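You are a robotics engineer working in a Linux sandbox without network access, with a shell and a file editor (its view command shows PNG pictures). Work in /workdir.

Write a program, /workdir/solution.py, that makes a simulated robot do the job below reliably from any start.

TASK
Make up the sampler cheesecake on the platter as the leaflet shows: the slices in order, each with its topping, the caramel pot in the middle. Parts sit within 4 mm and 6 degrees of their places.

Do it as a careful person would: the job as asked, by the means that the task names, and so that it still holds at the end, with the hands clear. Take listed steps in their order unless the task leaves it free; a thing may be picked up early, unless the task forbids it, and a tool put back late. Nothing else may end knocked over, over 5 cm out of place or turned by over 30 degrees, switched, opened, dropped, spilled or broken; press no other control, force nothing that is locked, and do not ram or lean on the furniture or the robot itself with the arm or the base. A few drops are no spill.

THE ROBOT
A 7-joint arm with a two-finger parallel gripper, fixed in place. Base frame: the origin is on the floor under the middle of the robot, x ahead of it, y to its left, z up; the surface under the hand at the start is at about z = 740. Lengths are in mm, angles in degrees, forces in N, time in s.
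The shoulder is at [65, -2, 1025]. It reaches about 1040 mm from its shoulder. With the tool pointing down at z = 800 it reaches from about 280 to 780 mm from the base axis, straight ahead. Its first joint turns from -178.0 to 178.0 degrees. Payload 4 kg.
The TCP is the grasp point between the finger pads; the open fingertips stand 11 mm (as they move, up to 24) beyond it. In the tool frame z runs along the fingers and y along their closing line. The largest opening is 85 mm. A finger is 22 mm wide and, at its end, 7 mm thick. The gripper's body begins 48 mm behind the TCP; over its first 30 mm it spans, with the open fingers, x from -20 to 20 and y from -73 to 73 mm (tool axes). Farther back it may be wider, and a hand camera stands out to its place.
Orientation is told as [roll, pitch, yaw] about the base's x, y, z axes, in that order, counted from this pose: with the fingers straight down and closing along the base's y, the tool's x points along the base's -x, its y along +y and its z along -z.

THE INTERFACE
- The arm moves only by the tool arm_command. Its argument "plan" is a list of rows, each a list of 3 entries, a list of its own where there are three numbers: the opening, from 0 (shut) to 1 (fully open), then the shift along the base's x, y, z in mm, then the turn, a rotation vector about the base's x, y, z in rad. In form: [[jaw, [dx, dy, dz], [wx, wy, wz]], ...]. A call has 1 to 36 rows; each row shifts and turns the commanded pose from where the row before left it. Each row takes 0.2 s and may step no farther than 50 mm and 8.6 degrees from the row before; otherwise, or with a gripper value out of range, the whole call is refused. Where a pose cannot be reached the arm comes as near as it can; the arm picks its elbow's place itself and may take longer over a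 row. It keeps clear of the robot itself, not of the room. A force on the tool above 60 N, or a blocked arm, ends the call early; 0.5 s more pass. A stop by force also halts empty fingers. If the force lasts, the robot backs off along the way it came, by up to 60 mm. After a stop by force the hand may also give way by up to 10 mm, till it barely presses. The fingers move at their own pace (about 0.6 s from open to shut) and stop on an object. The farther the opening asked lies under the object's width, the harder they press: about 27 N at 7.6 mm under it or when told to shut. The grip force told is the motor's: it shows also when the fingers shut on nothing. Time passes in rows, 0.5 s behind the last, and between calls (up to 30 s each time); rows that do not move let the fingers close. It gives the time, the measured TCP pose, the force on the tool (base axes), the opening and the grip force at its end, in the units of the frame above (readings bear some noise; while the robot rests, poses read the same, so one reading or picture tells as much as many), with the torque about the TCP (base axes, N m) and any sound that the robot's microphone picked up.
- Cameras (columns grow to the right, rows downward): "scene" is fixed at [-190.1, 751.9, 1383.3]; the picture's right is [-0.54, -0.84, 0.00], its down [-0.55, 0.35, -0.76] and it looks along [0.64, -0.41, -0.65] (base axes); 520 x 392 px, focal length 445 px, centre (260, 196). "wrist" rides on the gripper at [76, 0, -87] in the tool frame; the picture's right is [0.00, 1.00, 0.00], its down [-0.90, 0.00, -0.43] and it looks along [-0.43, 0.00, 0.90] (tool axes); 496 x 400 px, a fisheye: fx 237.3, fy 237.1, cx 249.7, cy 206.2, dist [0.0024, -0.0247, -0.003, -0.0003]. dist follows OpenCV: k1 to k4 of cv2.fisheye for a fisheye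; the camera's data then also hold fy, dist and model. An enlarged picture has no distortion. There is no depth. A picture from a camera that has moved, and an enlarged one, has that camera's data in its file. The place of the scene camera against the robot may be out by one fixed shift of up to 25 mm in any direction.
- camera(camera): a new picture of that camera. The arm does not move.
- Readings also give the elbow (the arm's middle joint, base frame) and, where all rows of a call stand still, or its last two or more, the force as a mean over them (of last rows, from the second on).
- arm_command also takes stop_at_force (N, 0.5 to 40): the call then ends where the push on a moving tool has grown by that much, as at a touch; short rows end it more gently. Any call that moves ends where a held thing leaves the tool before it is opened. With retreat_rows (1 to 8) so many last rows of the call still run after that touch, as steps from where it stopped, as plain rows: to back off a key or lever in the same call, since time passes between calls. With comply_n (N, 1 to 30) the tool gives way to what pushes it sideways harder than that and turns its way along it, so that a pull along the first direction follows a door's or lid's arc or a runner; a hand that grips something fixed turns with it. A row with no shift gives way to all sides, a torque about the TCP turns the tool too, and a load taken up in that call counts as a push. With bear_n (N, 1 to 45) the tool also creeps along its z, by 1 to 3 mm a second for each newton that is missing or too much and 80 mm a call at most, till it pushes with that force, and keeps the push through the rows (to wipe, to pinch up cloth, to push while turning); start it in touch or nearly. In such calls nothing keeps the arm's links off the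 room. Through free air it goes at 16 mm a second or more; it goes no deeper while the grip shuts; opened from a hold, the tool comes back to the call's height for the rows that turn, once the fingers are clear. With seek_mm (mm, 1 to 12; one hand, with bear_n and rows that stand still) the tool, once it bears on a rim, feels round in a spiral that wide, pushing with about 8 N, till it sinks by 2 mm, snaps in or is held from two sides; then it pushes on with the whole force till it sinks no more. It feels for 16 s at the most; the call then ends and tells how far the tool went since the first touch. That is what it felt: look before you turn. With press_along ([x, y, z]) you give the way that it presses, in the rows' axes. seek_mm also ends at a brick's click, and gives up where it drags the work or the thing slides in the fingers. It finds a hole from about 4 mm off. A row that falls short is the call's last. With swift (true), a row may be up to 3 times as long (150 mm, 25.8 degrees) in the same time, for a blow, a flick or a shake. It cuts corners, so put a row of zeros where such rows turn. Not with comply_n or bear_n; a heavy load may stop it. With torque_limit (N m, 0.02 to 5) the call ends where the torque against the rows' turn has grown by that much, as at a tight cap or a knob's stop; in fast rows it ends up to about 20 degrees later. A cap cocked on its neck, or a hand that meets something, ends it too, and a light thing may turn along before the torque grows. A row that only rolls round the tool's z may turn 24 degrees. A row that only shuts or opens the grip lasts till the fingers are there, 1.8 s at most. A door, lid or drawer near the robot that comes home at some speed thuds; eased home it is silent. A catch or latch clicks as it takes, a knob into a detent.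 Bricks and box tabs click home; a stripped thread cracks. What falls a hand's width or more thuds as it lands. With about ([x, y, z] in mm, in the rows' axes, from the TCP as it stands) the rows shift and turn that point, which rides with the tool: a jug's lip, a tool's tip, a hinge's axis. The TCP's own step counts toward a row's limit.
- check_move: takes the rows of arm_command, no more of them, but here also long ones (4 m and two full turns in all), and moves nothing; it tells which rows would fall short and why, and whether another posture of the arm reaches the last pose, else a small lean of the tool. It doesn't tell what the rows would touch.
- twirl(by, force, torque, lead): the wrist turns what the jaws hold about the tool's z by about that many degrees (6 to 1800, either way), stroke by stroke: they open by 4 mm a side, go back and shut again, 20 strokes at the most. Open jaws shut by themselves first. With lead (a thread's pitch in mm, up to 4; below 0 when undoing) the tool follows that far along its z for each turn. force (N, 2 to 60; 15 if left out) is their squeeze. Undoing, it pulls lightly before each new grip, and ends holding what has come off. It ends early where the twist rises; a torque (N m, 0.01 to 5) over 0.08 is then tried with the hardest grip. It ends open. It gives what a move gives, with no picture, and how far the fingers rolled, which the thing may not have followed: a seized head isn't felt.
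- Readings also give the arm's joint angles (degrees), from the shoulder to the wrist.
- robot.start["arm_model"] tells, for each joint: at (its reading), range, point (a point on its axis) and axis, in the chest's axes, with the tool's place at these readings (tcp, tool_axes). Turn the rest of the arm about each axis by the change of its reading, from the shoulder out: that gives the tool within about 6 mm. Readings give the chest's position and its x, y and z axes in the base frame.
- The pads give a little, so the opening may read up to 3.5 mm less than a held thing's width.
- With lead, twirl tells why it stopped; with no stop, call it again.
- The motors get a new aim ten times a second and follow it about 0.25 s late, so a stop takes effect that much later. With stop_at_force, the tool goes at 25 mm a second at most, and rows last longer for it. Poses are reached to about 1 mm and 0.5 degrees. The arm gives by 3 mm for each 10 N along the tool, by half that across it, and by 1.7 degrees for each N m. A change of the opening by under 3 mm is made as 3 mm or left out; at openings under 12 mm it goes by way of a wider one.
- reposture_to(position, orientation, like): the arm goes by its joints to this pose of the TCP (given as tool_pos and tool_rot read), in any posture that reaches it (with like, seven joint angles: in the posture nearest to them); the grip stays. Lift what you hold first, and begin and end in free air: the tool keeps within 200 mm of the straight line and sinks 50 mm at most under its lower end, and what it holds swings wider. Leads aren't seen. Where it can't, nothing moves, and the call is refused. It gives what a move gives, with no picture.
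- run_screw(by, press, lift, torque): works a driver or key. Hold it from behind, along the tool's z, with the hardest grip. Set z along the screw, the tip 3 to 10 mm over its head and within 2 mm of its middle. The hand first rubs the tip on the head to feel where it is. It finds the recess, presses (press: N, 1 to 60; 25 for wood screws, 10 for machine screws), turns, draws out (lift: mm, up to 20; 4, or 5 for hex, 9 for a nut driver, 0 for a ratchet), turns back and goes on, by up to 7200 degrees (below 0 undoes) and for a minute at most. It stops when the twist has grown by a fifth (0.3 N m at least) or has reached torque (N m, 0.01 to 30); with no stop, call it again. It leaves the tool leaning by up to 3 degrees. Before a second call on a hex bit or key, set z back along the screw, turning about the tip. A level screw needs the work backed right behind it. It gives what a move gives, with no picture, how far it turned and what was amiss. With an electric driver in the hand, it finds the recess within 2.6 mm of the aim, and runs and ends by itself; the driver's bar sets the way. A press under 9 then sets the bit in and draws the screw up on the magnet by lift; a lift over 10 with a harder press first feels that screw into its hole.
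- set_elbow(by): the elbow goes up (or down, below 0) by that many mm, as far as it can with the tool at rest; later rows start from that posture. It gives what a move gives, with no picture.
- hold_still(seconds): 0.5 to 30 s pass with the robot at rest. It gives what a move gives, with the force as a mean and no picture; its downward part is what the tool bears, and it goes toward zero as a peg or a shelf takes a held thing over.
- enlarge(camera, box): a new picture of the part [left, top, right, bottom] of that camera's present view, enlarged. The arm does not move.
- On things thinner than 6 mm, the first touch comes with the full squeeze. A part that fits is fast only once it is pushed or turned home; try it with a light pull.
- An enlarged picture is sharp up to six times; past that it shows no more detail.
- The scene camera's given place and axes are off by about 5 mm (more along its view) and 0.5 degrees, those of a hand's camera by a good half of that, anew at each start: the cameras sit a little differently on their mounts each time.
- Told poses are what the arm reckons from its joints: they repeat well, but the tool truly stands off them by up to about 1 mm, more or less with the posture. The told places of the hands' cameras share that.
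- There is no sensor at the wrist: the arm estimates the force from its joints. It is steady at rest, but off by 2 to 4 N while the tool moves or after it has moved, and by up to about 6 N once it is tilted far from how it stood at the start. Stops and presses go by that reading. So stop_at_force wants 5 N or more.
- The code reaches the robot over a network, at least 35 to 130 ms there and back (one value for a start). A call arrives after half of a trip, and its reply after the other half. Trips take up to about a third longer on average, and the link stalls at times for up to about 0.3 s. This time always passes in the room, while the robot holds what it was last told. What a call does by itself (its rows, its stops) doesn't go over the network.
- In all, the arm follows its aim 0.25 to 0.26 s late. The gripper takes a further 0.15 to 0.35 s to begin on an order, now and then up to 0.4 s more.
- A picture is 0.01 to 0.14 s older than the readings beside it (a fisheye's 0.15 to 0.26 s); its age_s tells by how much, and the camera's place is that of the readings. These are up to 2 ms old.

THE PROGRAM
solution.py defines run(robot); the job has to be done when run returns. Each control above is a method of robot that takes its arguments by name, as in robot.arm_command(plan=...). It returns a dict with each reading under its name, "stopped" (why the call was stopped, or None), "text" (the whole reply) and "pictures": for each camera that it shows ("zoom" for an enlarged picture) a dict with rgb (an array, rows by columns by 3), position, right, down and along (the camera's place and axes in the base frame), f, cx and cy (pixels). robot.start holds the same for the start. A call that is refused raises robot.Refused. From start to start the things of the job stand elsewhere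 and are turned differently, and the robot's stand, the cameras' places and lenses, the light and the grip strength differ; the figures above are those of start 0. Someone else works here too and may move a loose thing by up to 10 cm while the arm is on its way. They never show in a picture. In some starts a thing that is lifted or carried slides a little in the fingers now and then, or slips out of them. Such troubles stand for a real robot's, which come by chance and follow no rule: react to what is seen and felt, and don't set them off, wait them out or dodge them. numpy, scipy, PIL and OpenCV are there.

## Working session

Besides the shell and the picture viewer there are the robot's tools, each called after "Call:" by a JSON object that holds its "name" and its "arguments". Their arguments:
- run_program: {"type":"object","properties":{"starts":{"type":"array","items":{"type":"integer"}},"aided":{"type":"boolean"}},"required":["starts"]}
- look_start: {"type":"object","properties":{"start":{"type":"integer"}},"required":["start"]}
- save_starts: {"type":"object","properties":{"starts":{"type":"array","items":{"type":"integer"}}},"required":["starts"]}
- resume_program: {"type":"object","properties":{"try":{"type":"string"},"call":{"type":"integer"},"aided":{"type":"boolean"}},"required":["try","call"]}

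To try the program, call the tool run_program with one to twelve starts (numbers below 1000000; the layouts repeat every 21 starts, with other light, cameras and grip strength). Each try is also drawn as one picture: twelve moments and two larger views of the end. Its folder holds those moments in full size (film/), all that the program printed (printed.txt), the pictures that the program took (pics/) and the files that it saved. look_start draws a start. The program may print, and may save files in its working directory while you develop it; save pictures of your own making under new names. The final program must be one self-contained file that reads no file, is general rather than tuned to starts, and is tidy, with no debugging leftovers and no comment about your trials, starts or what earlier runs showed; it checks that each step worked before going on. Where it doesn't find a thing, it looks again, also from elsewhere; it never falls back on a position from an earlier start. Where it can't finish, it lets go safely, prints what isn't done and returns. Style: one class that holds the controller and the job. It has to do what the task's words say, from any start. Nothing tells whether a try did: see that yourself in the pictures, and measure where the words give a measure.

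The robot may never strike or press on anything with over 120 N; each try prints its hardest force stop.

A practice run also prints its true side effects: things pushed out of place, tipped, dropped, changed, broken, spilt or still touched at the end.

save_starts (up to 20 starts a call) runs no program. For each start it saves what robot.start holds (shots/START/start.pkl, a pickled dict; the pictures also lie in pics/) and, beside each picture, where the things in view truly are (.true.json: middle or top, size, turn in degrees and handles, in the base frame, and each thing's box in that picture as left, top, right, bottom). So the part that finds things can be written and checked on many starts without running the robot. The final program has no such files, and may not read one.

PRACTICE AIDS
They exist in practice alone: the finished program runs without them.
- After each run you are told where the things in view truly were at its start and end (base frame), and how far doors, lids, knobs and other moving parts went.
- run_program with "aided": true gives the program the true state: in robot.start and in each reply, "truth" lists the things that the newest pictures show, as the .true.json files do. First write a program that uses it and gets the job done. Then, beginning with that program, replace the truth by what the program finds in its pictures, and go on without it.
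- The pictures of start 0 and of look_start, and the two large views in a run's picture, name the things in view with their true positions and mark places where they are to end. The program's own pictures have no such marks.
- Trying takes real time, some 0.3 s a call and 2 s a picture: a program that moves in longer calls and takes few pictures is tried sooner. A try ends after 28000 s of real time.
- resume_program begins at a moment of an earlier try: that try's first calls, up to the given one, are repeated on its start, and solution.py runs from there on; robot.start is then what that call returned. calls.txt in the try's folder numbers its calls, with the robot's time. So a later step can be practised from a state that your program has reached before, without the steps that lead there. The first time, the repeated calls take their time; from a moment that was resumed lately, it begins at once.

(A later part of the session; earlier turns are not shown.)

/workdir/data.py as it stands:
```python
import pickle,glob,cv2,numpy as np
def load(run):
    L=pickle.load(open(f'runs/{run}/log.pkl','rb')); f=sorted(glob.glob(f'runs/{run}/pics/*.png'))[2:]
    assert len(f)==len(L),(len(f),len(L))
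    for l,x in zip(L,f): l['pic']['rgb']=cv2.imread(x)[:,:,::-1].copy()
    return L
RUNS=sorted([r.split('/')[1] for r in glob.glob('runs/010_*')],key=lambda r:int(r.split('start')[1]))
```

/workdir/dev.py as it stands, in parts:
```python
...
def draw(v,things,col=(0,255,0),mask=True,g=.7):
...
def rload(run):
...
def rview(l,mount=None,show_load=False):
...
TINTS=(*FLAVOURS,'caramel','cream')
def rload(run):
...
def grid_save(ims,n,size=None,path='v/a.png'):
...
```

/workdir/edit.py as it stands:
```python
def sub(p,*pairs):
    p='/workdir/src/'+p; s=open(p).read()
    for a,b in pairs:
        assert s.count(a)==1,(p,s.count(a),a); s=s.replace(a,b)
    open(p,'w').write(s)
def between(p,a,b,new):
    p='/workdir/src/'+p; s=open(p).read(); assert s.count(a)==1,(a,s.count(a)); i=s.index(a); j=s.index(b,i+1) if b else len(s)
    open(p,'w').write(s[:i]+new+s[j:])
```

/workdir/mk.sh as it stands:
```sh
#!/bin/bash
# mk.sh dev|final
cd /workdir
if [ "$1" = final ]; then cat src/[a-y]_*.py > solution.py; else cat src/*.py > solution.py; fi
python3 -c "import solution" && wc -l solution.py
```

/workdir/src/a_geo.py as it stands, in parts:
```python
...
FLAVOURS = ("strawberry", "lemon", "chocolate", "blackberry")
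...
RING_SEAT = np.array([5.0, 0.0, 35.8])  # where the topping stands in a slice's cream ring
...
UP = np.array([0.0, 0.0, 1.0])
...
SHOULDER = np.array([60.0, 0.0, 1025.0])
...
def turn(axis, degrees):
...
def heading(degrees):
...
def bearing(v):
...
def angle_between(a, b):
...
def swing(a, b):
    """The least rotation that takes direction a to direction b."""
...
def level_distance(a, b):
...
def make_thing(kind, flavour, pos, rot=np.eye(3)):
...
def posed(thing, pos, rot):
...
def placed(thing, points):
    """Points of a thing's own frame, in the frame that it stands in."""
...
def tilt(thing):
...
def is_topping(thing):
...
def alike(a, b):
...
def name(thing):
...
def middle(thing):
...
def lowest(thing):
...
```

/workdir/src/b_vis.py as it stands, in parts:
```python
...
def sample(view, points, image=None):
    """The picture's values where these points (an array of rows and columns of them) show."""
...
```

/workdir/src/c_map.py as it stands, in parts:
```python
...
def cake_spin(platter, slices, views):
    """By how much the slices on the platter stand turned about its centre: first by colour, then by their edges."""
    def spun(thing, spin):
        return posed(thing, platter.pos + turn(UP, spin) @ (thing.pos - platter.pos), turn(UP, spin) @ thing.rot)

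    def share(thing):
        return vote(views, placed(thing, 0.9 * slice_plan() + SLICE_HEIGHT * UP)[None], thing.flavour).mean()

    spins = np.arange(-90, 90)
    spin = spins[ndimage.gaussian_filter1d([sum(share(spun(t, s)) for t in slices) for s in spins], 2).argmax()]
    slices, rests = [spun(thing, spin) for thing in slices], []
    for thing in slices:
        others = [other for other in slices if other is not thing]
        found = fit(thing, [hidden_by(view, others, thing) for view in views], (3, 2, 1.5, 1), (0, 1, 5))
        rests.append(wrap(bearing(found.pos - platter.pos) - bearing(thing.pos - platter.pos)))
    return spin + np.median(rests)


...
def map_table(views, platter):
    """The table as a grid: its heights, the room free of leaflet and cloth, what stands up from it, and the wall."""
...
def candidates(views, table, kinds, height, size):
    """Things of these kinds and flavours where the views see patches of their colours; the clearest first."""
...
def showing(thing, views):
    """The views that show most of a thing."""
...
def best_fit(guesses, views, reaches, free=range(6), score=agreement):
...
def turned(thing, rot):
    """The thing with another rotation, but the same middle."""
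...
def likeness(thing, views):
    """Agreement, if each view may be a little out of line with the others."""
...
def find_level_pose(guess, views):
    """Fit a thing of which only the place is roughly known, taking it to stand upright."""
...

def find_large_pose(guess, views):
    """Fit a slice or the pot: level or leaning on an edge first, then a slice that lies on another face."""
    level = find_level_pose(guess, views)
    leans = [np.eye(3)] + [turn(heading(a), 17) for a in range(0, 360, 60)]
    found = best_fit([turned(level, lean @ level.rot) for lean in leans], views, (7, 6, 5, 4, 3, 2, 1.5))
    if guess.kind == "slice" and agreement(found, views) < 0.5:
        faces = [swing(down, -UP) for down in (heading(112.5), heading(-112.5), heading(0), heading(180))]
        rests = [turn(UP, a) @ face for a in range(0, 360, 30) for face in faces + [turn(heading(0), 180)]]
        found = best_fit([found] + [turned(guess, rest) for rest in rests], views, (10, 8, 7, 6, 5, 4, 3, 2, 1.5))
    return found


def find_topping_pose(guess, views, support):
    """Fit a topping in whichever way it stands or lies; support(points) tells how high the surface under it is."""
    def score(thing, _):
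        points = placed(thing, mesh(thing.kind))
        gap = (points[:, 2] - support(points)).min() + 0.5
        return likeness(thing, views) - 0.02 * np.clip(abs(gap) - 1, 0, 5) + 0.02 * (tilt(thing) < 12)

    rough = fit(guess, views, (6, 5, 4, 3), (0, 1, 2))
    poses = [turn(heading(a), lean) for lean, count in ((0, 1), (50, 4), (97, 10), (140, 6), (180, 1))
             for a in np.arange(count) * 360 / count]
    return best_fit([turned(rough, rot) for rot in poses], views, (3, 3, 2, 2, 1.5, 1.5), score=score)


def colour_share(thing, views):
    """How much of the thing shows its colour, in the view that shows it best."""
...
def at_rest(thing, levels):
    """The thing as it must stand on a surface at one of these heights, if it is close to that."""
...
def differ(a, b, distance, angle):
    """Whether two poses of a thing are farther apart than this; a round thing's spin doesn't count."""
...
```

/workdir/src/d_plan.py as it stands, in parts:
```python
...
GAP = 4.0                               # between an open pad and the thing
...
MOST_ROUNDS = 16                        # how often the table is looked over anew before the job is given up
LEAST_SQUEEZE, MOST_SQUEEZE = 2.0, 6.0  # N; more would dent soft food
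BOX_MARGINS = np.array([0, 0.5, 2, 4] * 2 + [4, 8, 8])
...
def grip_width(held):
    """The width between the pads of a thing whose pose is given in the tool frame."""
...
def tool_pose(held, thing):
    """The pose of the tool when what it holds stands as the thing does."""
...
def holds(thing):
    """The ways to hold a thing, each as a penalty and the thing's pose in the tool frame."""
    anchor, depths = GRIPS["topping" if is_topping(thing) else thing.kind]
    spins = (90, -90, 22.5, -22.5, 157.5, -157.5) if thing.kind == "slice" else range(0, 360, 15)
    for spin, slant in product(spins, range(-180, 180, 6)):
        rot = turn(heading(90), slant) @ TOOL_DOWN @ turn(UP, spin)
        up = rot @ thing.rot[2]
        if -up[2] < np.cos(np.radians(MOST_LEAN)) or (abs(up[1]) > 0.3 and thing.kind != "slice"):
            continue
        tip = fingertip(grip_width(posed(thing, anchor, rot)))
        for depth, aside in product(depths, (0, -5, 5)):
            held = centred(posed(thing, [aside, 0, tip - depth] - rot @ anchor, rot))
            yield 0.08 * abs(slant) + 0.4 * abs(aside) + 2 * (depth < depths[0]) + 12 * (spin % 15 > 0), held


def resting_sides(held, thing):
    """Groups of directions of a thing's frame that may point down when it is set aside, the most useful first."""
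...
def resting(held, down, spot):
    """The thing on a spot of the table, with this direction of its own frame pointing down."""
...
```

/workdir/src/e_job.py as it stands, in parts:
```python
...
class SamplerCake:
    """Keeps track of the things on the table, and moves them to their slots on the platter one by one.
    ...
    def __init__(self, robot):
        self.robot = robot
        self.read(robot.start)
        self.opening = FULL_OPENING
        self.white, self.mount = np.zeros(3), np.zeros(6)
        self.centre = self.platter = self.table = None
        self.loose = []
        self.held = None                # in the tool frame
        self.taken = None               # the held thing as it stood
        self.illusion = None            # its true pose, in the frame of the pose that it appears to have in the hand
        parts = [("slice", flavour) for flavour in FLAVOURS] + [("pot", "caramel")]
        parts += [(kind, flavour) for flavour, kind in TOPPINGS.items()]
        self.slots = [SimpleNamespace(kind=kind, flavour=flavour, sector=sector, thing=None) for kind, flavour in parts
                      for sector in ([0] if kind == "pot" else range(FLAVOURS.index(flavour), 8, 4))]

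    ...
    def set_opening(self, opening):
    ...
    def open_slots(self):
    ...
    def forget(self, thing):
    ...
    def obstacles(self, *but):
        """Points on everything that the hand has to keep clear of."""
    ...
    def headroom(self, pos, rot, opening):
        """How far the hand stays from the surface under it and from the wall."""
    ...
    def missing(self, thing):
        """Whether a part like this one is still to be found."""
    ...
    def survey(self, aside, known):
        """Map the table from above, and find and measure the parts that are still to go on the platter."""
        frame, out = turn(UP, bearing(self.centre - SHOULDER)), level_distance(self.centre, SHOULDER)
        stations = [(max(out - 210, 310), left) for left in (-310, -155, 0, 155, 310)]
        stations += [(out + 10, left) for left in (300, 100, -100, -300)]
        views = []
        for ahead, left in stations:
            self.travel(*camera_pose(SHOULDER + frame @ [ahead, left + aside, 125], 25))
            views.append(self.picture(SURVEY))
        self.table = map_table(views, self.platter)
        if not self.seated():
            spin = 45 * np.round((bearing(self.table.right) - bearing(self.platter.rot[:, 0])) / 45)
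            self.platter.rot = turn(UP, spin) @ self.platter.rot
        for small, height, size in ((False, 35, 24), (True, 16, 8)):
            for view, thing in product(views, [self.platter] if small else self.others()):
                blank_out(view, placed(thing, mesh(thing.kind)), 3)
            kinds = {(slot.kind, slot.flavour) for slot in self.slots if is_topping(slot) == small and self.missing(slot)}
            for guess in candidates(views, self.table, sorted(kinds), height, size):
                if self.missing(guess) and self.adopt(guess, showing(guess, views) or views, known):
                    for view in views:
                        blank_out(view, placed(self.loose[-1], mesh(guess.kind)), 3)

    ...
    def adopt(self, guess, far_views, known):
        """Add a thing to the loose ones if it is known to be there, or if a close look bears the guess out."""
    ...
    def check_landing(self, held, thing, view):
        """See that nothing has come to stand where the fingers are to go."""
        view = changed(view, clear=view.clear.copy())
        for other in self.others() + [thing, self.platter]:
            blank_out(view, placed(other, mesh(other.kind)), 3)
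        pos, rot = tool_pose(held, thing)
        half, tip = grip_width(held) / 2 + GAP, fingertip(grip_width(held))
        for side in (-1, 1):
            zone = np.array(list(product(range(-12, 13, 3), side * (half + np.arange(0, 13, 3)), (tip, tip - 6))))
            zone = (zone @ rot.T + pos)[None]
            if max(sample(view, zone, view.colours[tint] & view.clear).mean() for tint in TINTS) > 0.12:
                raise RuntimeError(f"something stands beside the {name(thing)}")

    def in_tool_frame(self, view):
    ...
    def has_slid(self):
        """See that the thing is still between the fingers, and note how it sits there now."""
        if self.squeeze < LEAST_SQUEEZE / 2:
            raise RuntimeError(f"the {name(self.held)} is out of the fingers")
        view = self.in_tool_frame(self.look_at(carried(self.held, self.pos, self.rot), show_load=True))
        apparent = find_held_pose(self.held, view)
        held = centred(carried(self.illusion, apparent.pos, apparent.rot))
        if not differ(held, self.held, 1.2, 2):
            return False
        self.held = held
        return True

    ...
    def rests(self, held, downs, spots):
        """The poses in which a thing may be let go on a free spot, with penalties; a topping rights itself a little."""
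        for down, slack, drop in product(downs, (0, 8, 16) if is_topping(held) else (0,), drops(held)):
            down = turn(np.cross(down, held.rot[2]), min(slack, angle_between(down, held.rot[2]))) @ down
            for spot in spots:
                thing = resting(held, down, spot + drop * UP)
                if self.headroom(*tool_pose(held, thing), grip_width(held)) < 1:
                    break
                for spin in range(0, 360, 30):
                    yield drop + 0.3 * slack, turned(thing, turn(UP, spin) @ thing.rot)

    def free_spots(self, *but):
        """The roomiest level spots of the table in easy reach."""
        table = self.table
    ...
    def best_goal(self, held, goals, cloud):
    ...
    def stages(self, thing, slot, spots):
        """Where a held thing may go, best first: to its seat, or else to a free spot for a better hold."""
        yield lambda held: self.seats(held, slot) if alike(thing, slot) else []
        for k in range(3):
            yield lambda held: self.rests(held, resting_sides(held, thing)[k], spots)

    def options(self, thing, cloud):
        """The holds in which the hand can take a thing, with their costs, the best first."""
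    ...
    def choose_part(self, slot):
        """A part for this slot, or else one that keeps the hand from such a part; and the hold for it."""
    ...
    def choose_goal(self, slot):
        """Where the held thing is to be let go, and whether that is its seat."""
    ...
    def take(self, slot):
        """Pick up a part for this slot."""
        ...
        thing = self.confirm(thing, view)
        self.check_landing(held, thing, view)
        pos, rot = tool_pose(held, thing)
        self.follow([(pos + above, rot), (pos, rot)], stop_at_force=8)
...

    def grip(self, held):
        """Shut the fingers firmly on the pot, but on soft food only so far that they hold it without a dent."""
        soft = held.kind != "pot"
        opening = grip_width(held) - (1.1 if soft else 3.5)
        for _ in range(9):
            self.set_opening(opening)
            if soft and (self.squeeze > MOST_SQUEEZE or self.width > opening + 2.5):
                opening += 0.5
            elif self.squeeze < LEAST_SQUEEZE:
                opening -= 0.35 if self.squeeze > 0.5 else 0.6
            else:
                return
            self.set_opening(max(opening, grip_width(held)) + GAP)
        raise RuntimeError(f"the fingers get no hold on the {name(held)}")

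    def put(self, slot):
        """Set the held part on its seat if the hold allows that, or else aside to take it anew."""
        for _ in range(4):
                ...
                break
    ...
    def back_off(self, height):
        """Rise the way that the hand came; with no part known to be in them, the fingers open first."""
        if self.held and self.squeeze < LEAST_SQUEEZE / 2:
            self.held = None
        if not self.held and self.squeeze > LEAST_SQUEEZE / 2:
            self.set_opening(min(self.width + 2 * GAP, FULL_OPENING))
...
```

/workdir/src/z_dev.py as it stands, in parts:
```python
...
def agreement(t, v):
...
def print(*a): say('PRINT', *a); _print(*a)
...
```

```bash
cd /workdir && cat > t26.py <<'E'
from dev import *
L=rload('022_start7'); pl=L[30]['platter']
V=[rview(l) for l in L if l['tag'].endswith('survey')][:9]; T=map_table(V,pl)
C=candidates(V,T,[('slice','strawberry'),('slice','chocolate')],35,24)
ims=[]
for g in C[:4]:
    far=showing(g,V); t0=time.time(); f=find_large_pose(g,far)
    tr=min([t for t in L[35]['truth'] if 'slice' in t['name']],key=lambda t:np.linalg.norm(middle(f)-t['centre']))
    print(name(g),len(far),'far',middle(f)-tr['centre'],tilt(f),tr['tilt'],bearing(f.rot[:,0]),tr['yaw'],agreement(f,far),time.time()-t0)
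    if g.flavour=='strawberry' and g.pos[1]>650:
        W=[rview(L[p]) for p in (34,35,36)]
        t0=time.time(); h=best_fit([f,find_large_pose(f,W)],W,(3,2,1.5,1,1))
        print('  close',middle(h)-tr['centre'],tilt(h),bearing(h.rot[:,0]),agreement(h,W),likeness(h,W),colour_share(h,W),lowest(h),time.time()-t0)
        ims+=[draw(v,[h]) for v in W]
grid_save(ims,3,400)
E
python3 t26.py 2>&1 | cut -c1-260
```

```text
strawberry slice 5 far [ 1.05 -7.11  1.71] 25.912925064802817 26 58.66580953221341 -69.0 0.542446201076008 0.7950825691223145
  close [ 0.23 -8.25  2.68] 26.985960504778685 58.6469659984985 0.4700437614316665 0.4861182078260424 0.8636363636363636 739.1489088155299 3.004685640335083
chocolate slice 6 far [ 1.4   0.85 -0.18] 15.947857124074526 17 127.08766041294916 127.0 0.6039817386263834 0.8893680572509766
strawberry slice 6 far [ 1.    1.11 -0.22] 0.10154393901761448 0 165.69341254579592 166.0 0.7231430878509686 0.9220840930938721
chocolate slice 5 far [ 0.09  1.04 -1.11] 1.5013145456771353 0 3.5680341213153324 4.0 0.7109773434549791 0.7680439949035645
```

View /workdir/v/a.png

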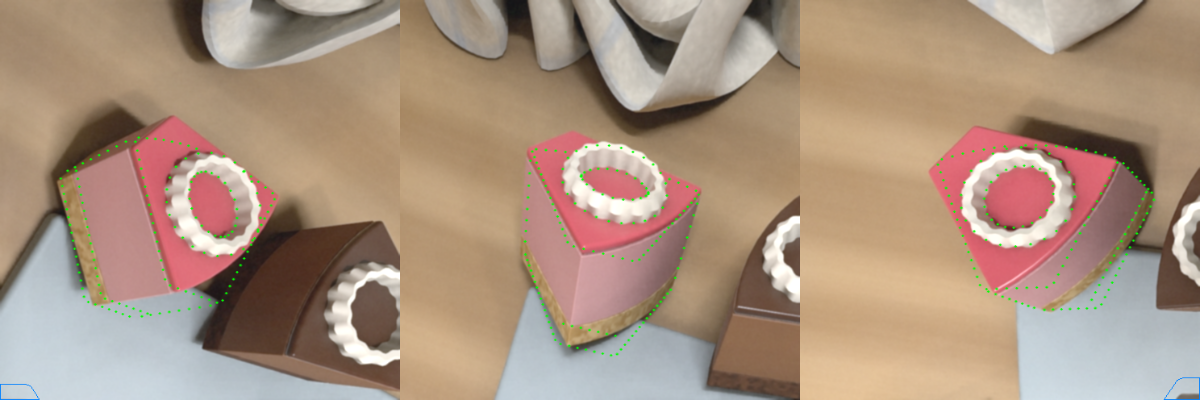

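```bash
cd /workdir && python3 - <<'E'
from edit import *
between('c_map.py','def find_large_pose','def find_topping_pose','''def spins(thing):
    """A slice turned in steps about its cream ring, which looks the same from all sides."""
    for angle in range(0, 360, 20):
        rot = thing.rot @ turn(UP, angle)
        yield posed(thing, placed(thing, RING_SEAT) - rot @ RING_SEAT, rot)


def find_large_pose(guess, views):
    """Fit a slice or the pot: level or leaning on an edge first, then a slice that lies on another face."""
    level, reaches = find_level_pose(guess, views), (7, 6, 5, 4, 3, 2, 1.5)
    leans = [np.eye(3)] + [turn(heading(a), 17) for a in range(0, 360, 60)]
    found = best_fit([turned(level, lean @ level.rot) for lean in leans], views, reaches)
    if guess.kind == "slice" and agreement(found, views) < 0.65:
        found = best_fit(spins(found), views, reaches[2:])
    if guess.kind == "slice" and agreement(found, views) < 0.55:
        faces = [swing(down, -UP) for down in (heading(112.5), heading(-112.5), heading(0), heading(180))]
        rests = [turn(UP, a) @ face for a in range(0, 360, 30) for face in faces + [turn(heading(0), 180)]]
        found = best_fit([found] + [turned(guess, rest) for rest in rests], views, (10, 8, *reaches))
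    return found


''')
sub('c_map.py',('''    spins = np.arange(-90, 90)
    spin = spins[ndimage.gaussian_filter1d([sum(share(spun(t, s)) for t in slices) for s in spins], 2).argmax()]
''','''    spin = ndimage.gaussian_filter1d([sum(share(spun(t, s)) for t in slices) for s in range(-90, 90)], 2).argmax() - 90
'''))
sub('d_plan.py',('    spins = (90,','    angles = (90,'),('in product(spins,','in product(angles,'),
 ('LEAST_SQUEEZE, MOST_SQUEEZE = 2.0, 6.0  # N; more would dent soft food','''TOUCH, LEAST_SQUEEZE, MOST_SQUEEZE = 0.5, 1.3, 6.0  # grip forces in N; more would dent soft food
SQUEEZE = 1.2                           # how far under the width of soft food the fingers are told to shut'''))
between('e_job.py','    def grip(','    def put(','''    def grip(self, held):
        """Shut the fingers firmly on the pot. On soft food, feel for its width and shut only a little further."""
        soft = held.kind != "pot"
        opening = grip_width(held) - (SQUEEZE if soft else 3.5)
        for _ in range(8):
            self.set_opening(opening)
            under = self.width - opening
            if soft and (self.squeeze > MOST_SQUEEZE or under > 2.5):
                opening += 0.5
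            elif self.squeeze > (LEAST_SQUEEZE if under > 0.9 * SQUEEZE else 2 * LEAST_SQUEEZE):
                return
            else:
                opening = self.width - SQUEEZE
            self.set_opening(max(opening, grip_width(held)) + GAP)
        raise RuntimeError(f"the fingers get no hold on the {name(held)}")

''')
sub('e_job.py',
 ('''        if self.squeeze < LEAST_SQUEEZE / 2:
            raise''','''        if self.squeeze < TOUCH:
            raise'''),
 ('if self.held and self.squeeze < LEAST_SQUEEZE / 2:','if self.squeeze < TOUCH:'),
 ('if not self.held and self.squeeze > LEAST_SQUEEZE / 2:','elif not self.held:'),
 ('if not differ(held, self.held, 1.2, 2):','if not differ(held, self.held, 2 if is_topping(held) else 1.2, 2):'),
 ('''            if max(sample(view, zone, view.colours[tint] & view.clear).mean() for tint in TINTS) > 0.12:
                raise RuntimeError(f"something stands beside the {name(thing)}")
''','''            if max(sample(view, zone, view.colours[flavour] & view.clear).mean() for flavour in FLAVOURS) > 0.15:
                raise RuntimeError(f"something stands beside the {name(thing)}")
'''),
 ('''        self.check_landing(held, thing, view)
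''','''        if self.warned is None or level_distance(self.warned, thing.pos) > 5:
            self.warned = thing.pos
            self.check_landing(held, thing, view)
'''),
 ('''        self.taken = None ''','''        self.warned = None              # the last place where the fingers' way down was checked
        self.taken = None '''),
 ('''                if self.missing(guess) and self.adopt(guess, showing(guess, views) or views, known):
''','''                new = all(level_distance(guess.pos, middle(other)) > 1.5 * size for other in self.loose)
                if new and self.missing(guess) and self.adopt(guess, showing(guess, views) or views, known):
'''),
 ('''                for spin in range(0, 360, 30):
                    yield drop + 0.3 * slack, turned(thing, turn(UP, spin) @ thing.rot)
''','''                for spin in range(0, 360, 30):
                    rot = turn(UP, spin) @ thing.rot
                    away = np.hypot(*rot[:2, 2]) + rot[:, 2] @ heading(bearing(spot - SHOULDER))
                    yield drop + 0.3 * slack + 6 * away, turned(thing, rot)
'''),
 ('''        """The poses in which a thing may be let go on a free spot, with penalties; a topping rights itself a little."""
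''','''        """The poses in which a thing may be let go on a free spot, with penalties.

        A topping rights itself a little. What stays on its side is best left with its top toward the arm.
        """
'''))
E
python3 t26.py 2>&1 | cut -c1-260; cat > t27.py <<'E'
from dev import *
class R: start=dict(tool_pos=[0,0,0],tool_rot=[0,0,0],width=0,grip_force=0,**{'joint angles':[0]*7})
def job(run):
    J=SamplerCake(R); vars(J).update(pickle.load(open(f'runs/{run}/state.pkl','rb'))); return J
if __name__=='__main__':
    J=job('022_start16'); slot=J.open_slots()[0]; t=[x for x in J.loose if alike(x,slot)][0]
    print(name(t),t.pos,t.rot[:,2],bearing(t.pos-SHOULDER))
    for k in range(4):
        t0=time.time(); t,held=J.choose_part(slot); J.forget(t); J.held,J.taken=held,t
        g,on=J.choose_goal(slot); print(on,g.pos,g.rot[:,2],tilt(g),angle_between(tool_pose(held,t)[1][:,2],-UP),angle_between(tool_pose(held,g)[1][:,2],-UP),time.time()-t0)
        if on: break
        J.held=None; J.loose.insert(0,at_rest(g,[740,750]))
E
python3 t27.py 2>&1 | cut -c1-260
```

```text
strawberry slice 5 far [1.46 0.69 0.37] 25.248860590505704 26 -70.17832605353229 -69.0 0.5735989561174999 1.1663904190063477
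  close [ 1.03  0.61 -0.16] 25.036888208183345 -69.44393542101812 0.7318554356036737 0.7532086177408611 0.8454545454545455 739.8762682617676 0.6512265205383301
chocolate slice 6 far [ 1.48  0.97 -0.14] 16.497228722319313 17 126.69953233057855 127.0 0.6069486749353078 1.373183012008667
strawberry slice 6 far [ 1.    1.11 -0.22] 0.10154393901761448 0 165.69341254579592 166.0 0.7231430878509686 0.8444271087646484
chocolate slice 5 far [ 0.09  1.04 -1.11] 1.5013145456771353 0 3.5680341213153324 4.0 0.7109773434549791 0.6640770435333252
strawberry [317.13 499.47 762.71] [ 0.49  0.84 -0.23] 62.76020637152399
False [239.18 438.75 763.21] [-0.   -0.97 -0.23] 103.02281653455664 1.022816534556438 1.022816534556438 7.297656059265137
False [329.75 522.99 763.21] [-0.49 -0.84 -0.23] 103.02281653455664 1.022816534556438 1.022816534556438 7.186401844024658
False [329.75 522.99 763.21] [-0.49 -0.84 -0.23] 103.02281653455664 1.022816534556438 1.022816534556438 6.958430528640747
False [329.75 522.99 763.21] [-0.49 -0.84 -0.23] 103.02281653455664 1.022816534556438 1.022816534556438 6.822058439254761
```

```bash
cd /workdir && cat > t28.py <<'E'
from t27 import *
J=job('022_start16'); slot=J.open_slots()[0]; t=[x for x in J.loose if alike(x,slot)][0]; J.forget(t)
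spots=J.free_spots(); cloud=J.obstacles()
for kind,tl in (('strawberry',104),('truffle',104),('blackberry',101),('meringue',90),('meringue',116)):
    th=make_thing(kind,'x',[0,0,0],turn(UP,62+180)@turn(heading(90),tl)); th=posed(th,np.array([329,523,750.])-[*middle(th)[:2],lowest(th)],th.rot)
    O=J.options(th,cloud)
    S=sorted((angle_between(h.rot[:,2],-UP),i) for i,(c,h) in enumerate(O))
    print(kind,tl,len(O),'least slant',[round(s) for s,i in S[:8]])
    for s,i in S[:4]:
        h=O[i][1]; c,g=J.best_goal(h,J.rests(h,[-UP],spots),cloud)
        print('    slant',round(s),'up',h.rot[:,2],'anchor',placed(h,np.array([0,0,11.])),c, g and tilt(g),[round(J.headroom(*tool_pose(h,resting(h,turn(np.cross(-UP,h.rot[2]),k)@-UP,spots[0]+2.5*UP)),21),1) for k in (0,8,16)])
E
python3 t28.py 2>&1 | cut -c1-260
```

```text
strawberry 104 64 least slant [84, 84, 84, 84, 84, 90, 90, 90]
    slant 84 up [-0.99  0.   -0.1 ] anchor [ 0.    0.   19.78] inf None [np.float64(-73.7), np.float64(-56.9), np.float64(-38.8)]
    slant 84 up [-0.99  0.   -0.1 ] anchor [-5.    0.   19.78] inf None [np.float64(-78.7), np.float64(-61.7), np.float64(-43.4)]
    slant 84 up [-0.99  0.   -0.1 ] anchor [ 0.    0.   21.28] inf None [np.float64(-73.6), np.float64(-56.5), np.float64(-38.2)]
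    slant 84 up [-0.99  0.   -0.1 ] anchor [-5.    0.   21.28] inf None [np.float64(-78.5), np.float64(-61.4), np.float64(-42.9)]
truffle 104 64 least slant [84, 84, 84, 84, 84, 90, 90, 90]
    slant 84 up [-0.99  0.   -0.1 ] anchor [ 0.    0.   19.78] inf None [np.float64(-73.7), np.float64(-56.9), np.float64(-38.8)]
    slant 84 up [-0.99  0.   -0.1 ] anchor [-5.    0.   19.78] inf None [np.float64(-78.7), np.float64(-61.7), np.float64(-43.4)]
    slant 84 up [-0.99  0.   -0.1 ] anchor [ 0.    0.   21.28] inf None [np.float64(-73.6), np.float64(-56.5), np.float64(-38.2)]
    slant 84 up [-0.99  0.   -0.1 ] anchor [-5.    0.   21.28] inf None [np.float64(-78.5), np.float64(-61.4), np.float64(-42.9)]
blackberry 101 63 least slant [84, 84, 84, 84, 84, 84, 90, 90]
    slant 84 up [-0.99  0.   -0.1 ] anchor [ 0.    0.   19.78] inf None [np.float64(-73.7), np.float64(-56.9), np.float64(-38.9)]
    slant 84 up [-0.99  0.   -0.1 ] anchor [-5.    0.   19.78] inf None [np.float64(-78.7), np.float64(-61.8), np.float64(-43.6)]
    slant 84 up [-0.99  0.   -0.1 ] anchor [ 0.    0.   21.28] inf None [np.float64(-73.6), np.float64(-56.6), np.float64(-38.4)]
    slant 84 up [-0.99  0.   -0.1 ] anchor [-5.    0.   21.28] inf None [np.float64(-78.5), np.float64(-61.4), np.float64(-43.0)]
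meringue 90 68 least slant [72, 72, 72, 72, 72, 72, 78, 78]
    slant 72 up [-0.95  0.   -0.31] anchor [ 0.    0.   19.78] inf None [np.float64(-49.4), np.float64(-30.4), np.float64(-10.7)]
    slant 72 up [-0.95  0.   -0.31] anchor [-5.    0.   19.78] inf None [np.float64(-54.1), np.float64(-34.9), np.float64(-14.8)]
    slant 72 up [-0.95  0.   -0.31] anchor [ 0.    0.   21.28] inf None [np.float64(-48.9), np.float64(-29.7), np.float64(-9.8)]
    slant 72 up [-0.95  0.   -0.31] anchor [-5.    0.   21.28] inf None [np.float64(-53.7), np.float64(-34.2), np.float64(-14.0)]
meringue 116 68 least slant [96, 96, 96, 96, 96, 102, 102, 102]
    slant 96 up [-0.99  0.    0.1 ] anchor [-5.    0.   19.78] inf None [np.float64(-109.1), np.float64(-84.9), np.float64(-68.9)]
    slant 96 up [-0.99  0.    0.1 ] anchor [ 0.    0.   19.78] inf None [np.float64(-104.2), np.float64(-79.9), np.float64(-63.9)]
    slant 96 up [-0.99  0.    0.1 ] anchor [ 0.    0.   21.28] inf None [np.float64(-104.3), np.float64(-79.8), np.float64(-63.7)]
    slant 96 up [-0.99  0.    0.1 ] anchor [-5.    0.   21.28] inf None [np.float64(-109.3), np.float64(-84.8), np.float64(-68.6)]
```

```bash
cd /workdir && cat > t28.py <<'E'
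from t27 import *
J=job('022_start16'); slot=J.open_slots()[0]; t=[x for x in J.loose if alike(x,slot)][0]; J.forget(t)
spots=J.free_spots(); print(spots); cloud=np.zeros((0,3)); J.table=None
print('most lean toward the tip, by radius and direction (0 = tip outward); sign: camera up/down')
for r in (450,500,560,620,670):
    o=[]
    for d in range(0,360,30):
        th=make_thing('strawberry','x',[0,0,0],turn(UP,62+d)@turn(heading(90),104)); th=posed(th,SHOULDER*[1,1,0]+r*heading(62)+740*UP-[*middle(th)[:2],lowest(th)],th.rot)
        O=J.options(th,cloud)
        s,h=min(((angle_between(h.rot[:,2],-UP),h) for c,h in O),key=lambda p:p[0])
        o.append(f'{104-s:3.0f}{"+" if h.rot[0,2]<0 else "-"}')
    print(r,' '.join(o))
for sl in (36,42,48,54,60):
  for sg in (1,-1):
    h=[h for p,h in holds(make_thing('strawberry','x',[0,0,0],turn(heading(90),90))) if abs(h.rot[0,2]+sg*np.sin(np.radians(sl)))<.01 and abs(h.rot[1,2])<.01 and h.rot[2,2]<0]
    sp=[SHOULDER*[1,1,0]+560*heading(62)+740*UP]
    R=[J.best_goal(x,J.rests(x,[-UP],sp),cloud) for x in h]; c,g=min(R,key=lambda p:p[0])
    print('slant',sg*sl,len(h),[round(x[0],1) for x in R],g and round(tilt(g)))
E
python3 t28.py 2>&1 | cut -c1-260 | sed 's/np.float64//g'
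```

```text
[array([239.18, 425.59, 750.  ]), array([323.18, 511.59, 750.  ]), array([695.18, 207.59, 750.  ])]
most lean toward the tip, by radius and direction (0 = tip outward); sign: camera up/down
450  44-  44-  56+  56+  44-  20+   8+  20+  44-  56+  56+  44-
500  32-  38-  56+  56+  44+  26+  14+  26+  44+  56+  56+  38-
560  26-  32-  44-  56+  56+  32+  14+  32+  56+  56+  44-  32-
620  14-  20-  32-  56+  56+  38+  20+  38+  56+  56+  32-  20-
670   8-   8-  14-  50+  56+  38+  26+  38+  56+  50+  14-   8-
slant 36 18 [(6.9), (8.5), (4.6), (5.8), (7.9), (4.1), (6.7), (8.6), (4.4), (5.6), (7.8), (4.0), (6.7), (8.6), np.float6
slant -36 18 [(6.9), (4.4), (10.6), (5.6), (4.0), (9.3), (7.1), (4.6), (10.6), (5.8), (4.2), (9.4), (6.9), (4.4), np.flo
slant 42 18 [(7.9), (10.1), (4.9), (6.7), (8.8), (4.5), (8.1), (10.1), (5.2), (7.0), (8.9), (4.8), (8.1), (10.1), np.flo
slant -42 18 [(7.7), (4.8), (12.7), (6.6), (4.4), (10.9), (7.9), (5.0), (12.7), (6.8), (4.6), (10.9), (7.7), (4.8), np.f
slant 48 18 [(9.4), (12.8), (7.2), (8.2), (11.5), (7.0), (9.8), (12.2), (7.7), (8.7), (11.0), (7.4), (9.8), (12.2), np.f
slant -48 18 [(8.6), (5.2), (14.2), (7.6), (4.8), (12.7), (8.8), (5.3), (14.2), (7.7), (4.9), (12.8), (8.6), (5.2), np.f
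slant 54 18 [(11.1), (14.6), (7.9), (10.2), (13.0), (7.6), (10.7), (15.2), (8.4), (9.9), (13.6), (8.0), (10.7), (15.2), 
slant -54 18 [(10.0), (5.9), (16.1), (8.7), (5.5), (14.4), (9.7), (5.6), (16.1), (8.5), (5.3), (14.5), (10.0), (5.9), np
slant 60 18 [(12.0), inf, (10.0), (11.0), (14.7), (9.8), (12.6), inf, (10.7), (11.6), (15.3), (10.5), (12.6), inf, (10.7), (11.6),
slant -60 18 [(10.8), (6.2), inf, (9.4), (5.9), (16.1), (10.6), (6.0), inf, (9.2), (5.7), (16.1), (10.8), (6.2), inf, (9.4), np.fl
```

```bash
cd /workdir && python3 - <<'E'
from edit import *
sub('e_job.py',
 ('''                    away = np.hypot(*rot[:2, 2]) + rot[:, 2] @ heading(bearing(spot - SHOULDER))
                    yield drop + 0.3 * slack + 6 * away, turned(thing, rot)
''','''                    lengthwise = abs(rot[:, 2] @ heading(bearing(spot - SHOULDER)))
                    yield drop + 0.3 * slack + 12 * lengthwise, turned(thing, rot)
'''),
 ('is best left with its top toward the arm.','is best left across the arm, as the hand leans\n        farthest that way.'),
 ('''            yield lambda held: self.rests(held, resting_sides(held, thing)[k], spots)
''','''            yield lambda held: ((penalty, goal) for penalty, goal in self.rests(held, resting_sides(held, thing)[k], spots)
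                                if differ(goal, thing, 60, 25))
'''))
E
python3 t27.py 2>&1 | cut -c1-260; ./mk.sh dev
```

```text
strawberry [317.13 499.47 762.71] [ 0.49  0.84 -0.23] 62.76020637152399
False [334.57 505.02 763.21] [-0.84  0.49 -0.23] 103.02281653455664 1.022816534556438 1.022816534556438 7.907418966293335
False [319.96 513.46 753.71] [ 0.24 -0.14  0.96] 15.999999999999947 61.02281653455664 26.000000000000007 2.9018120765686035
True [420.17 363.71 789.3 ] [0. 0. 1.] 0.0 0.0 0.0 5.131295442581177
1447 solution.py
```

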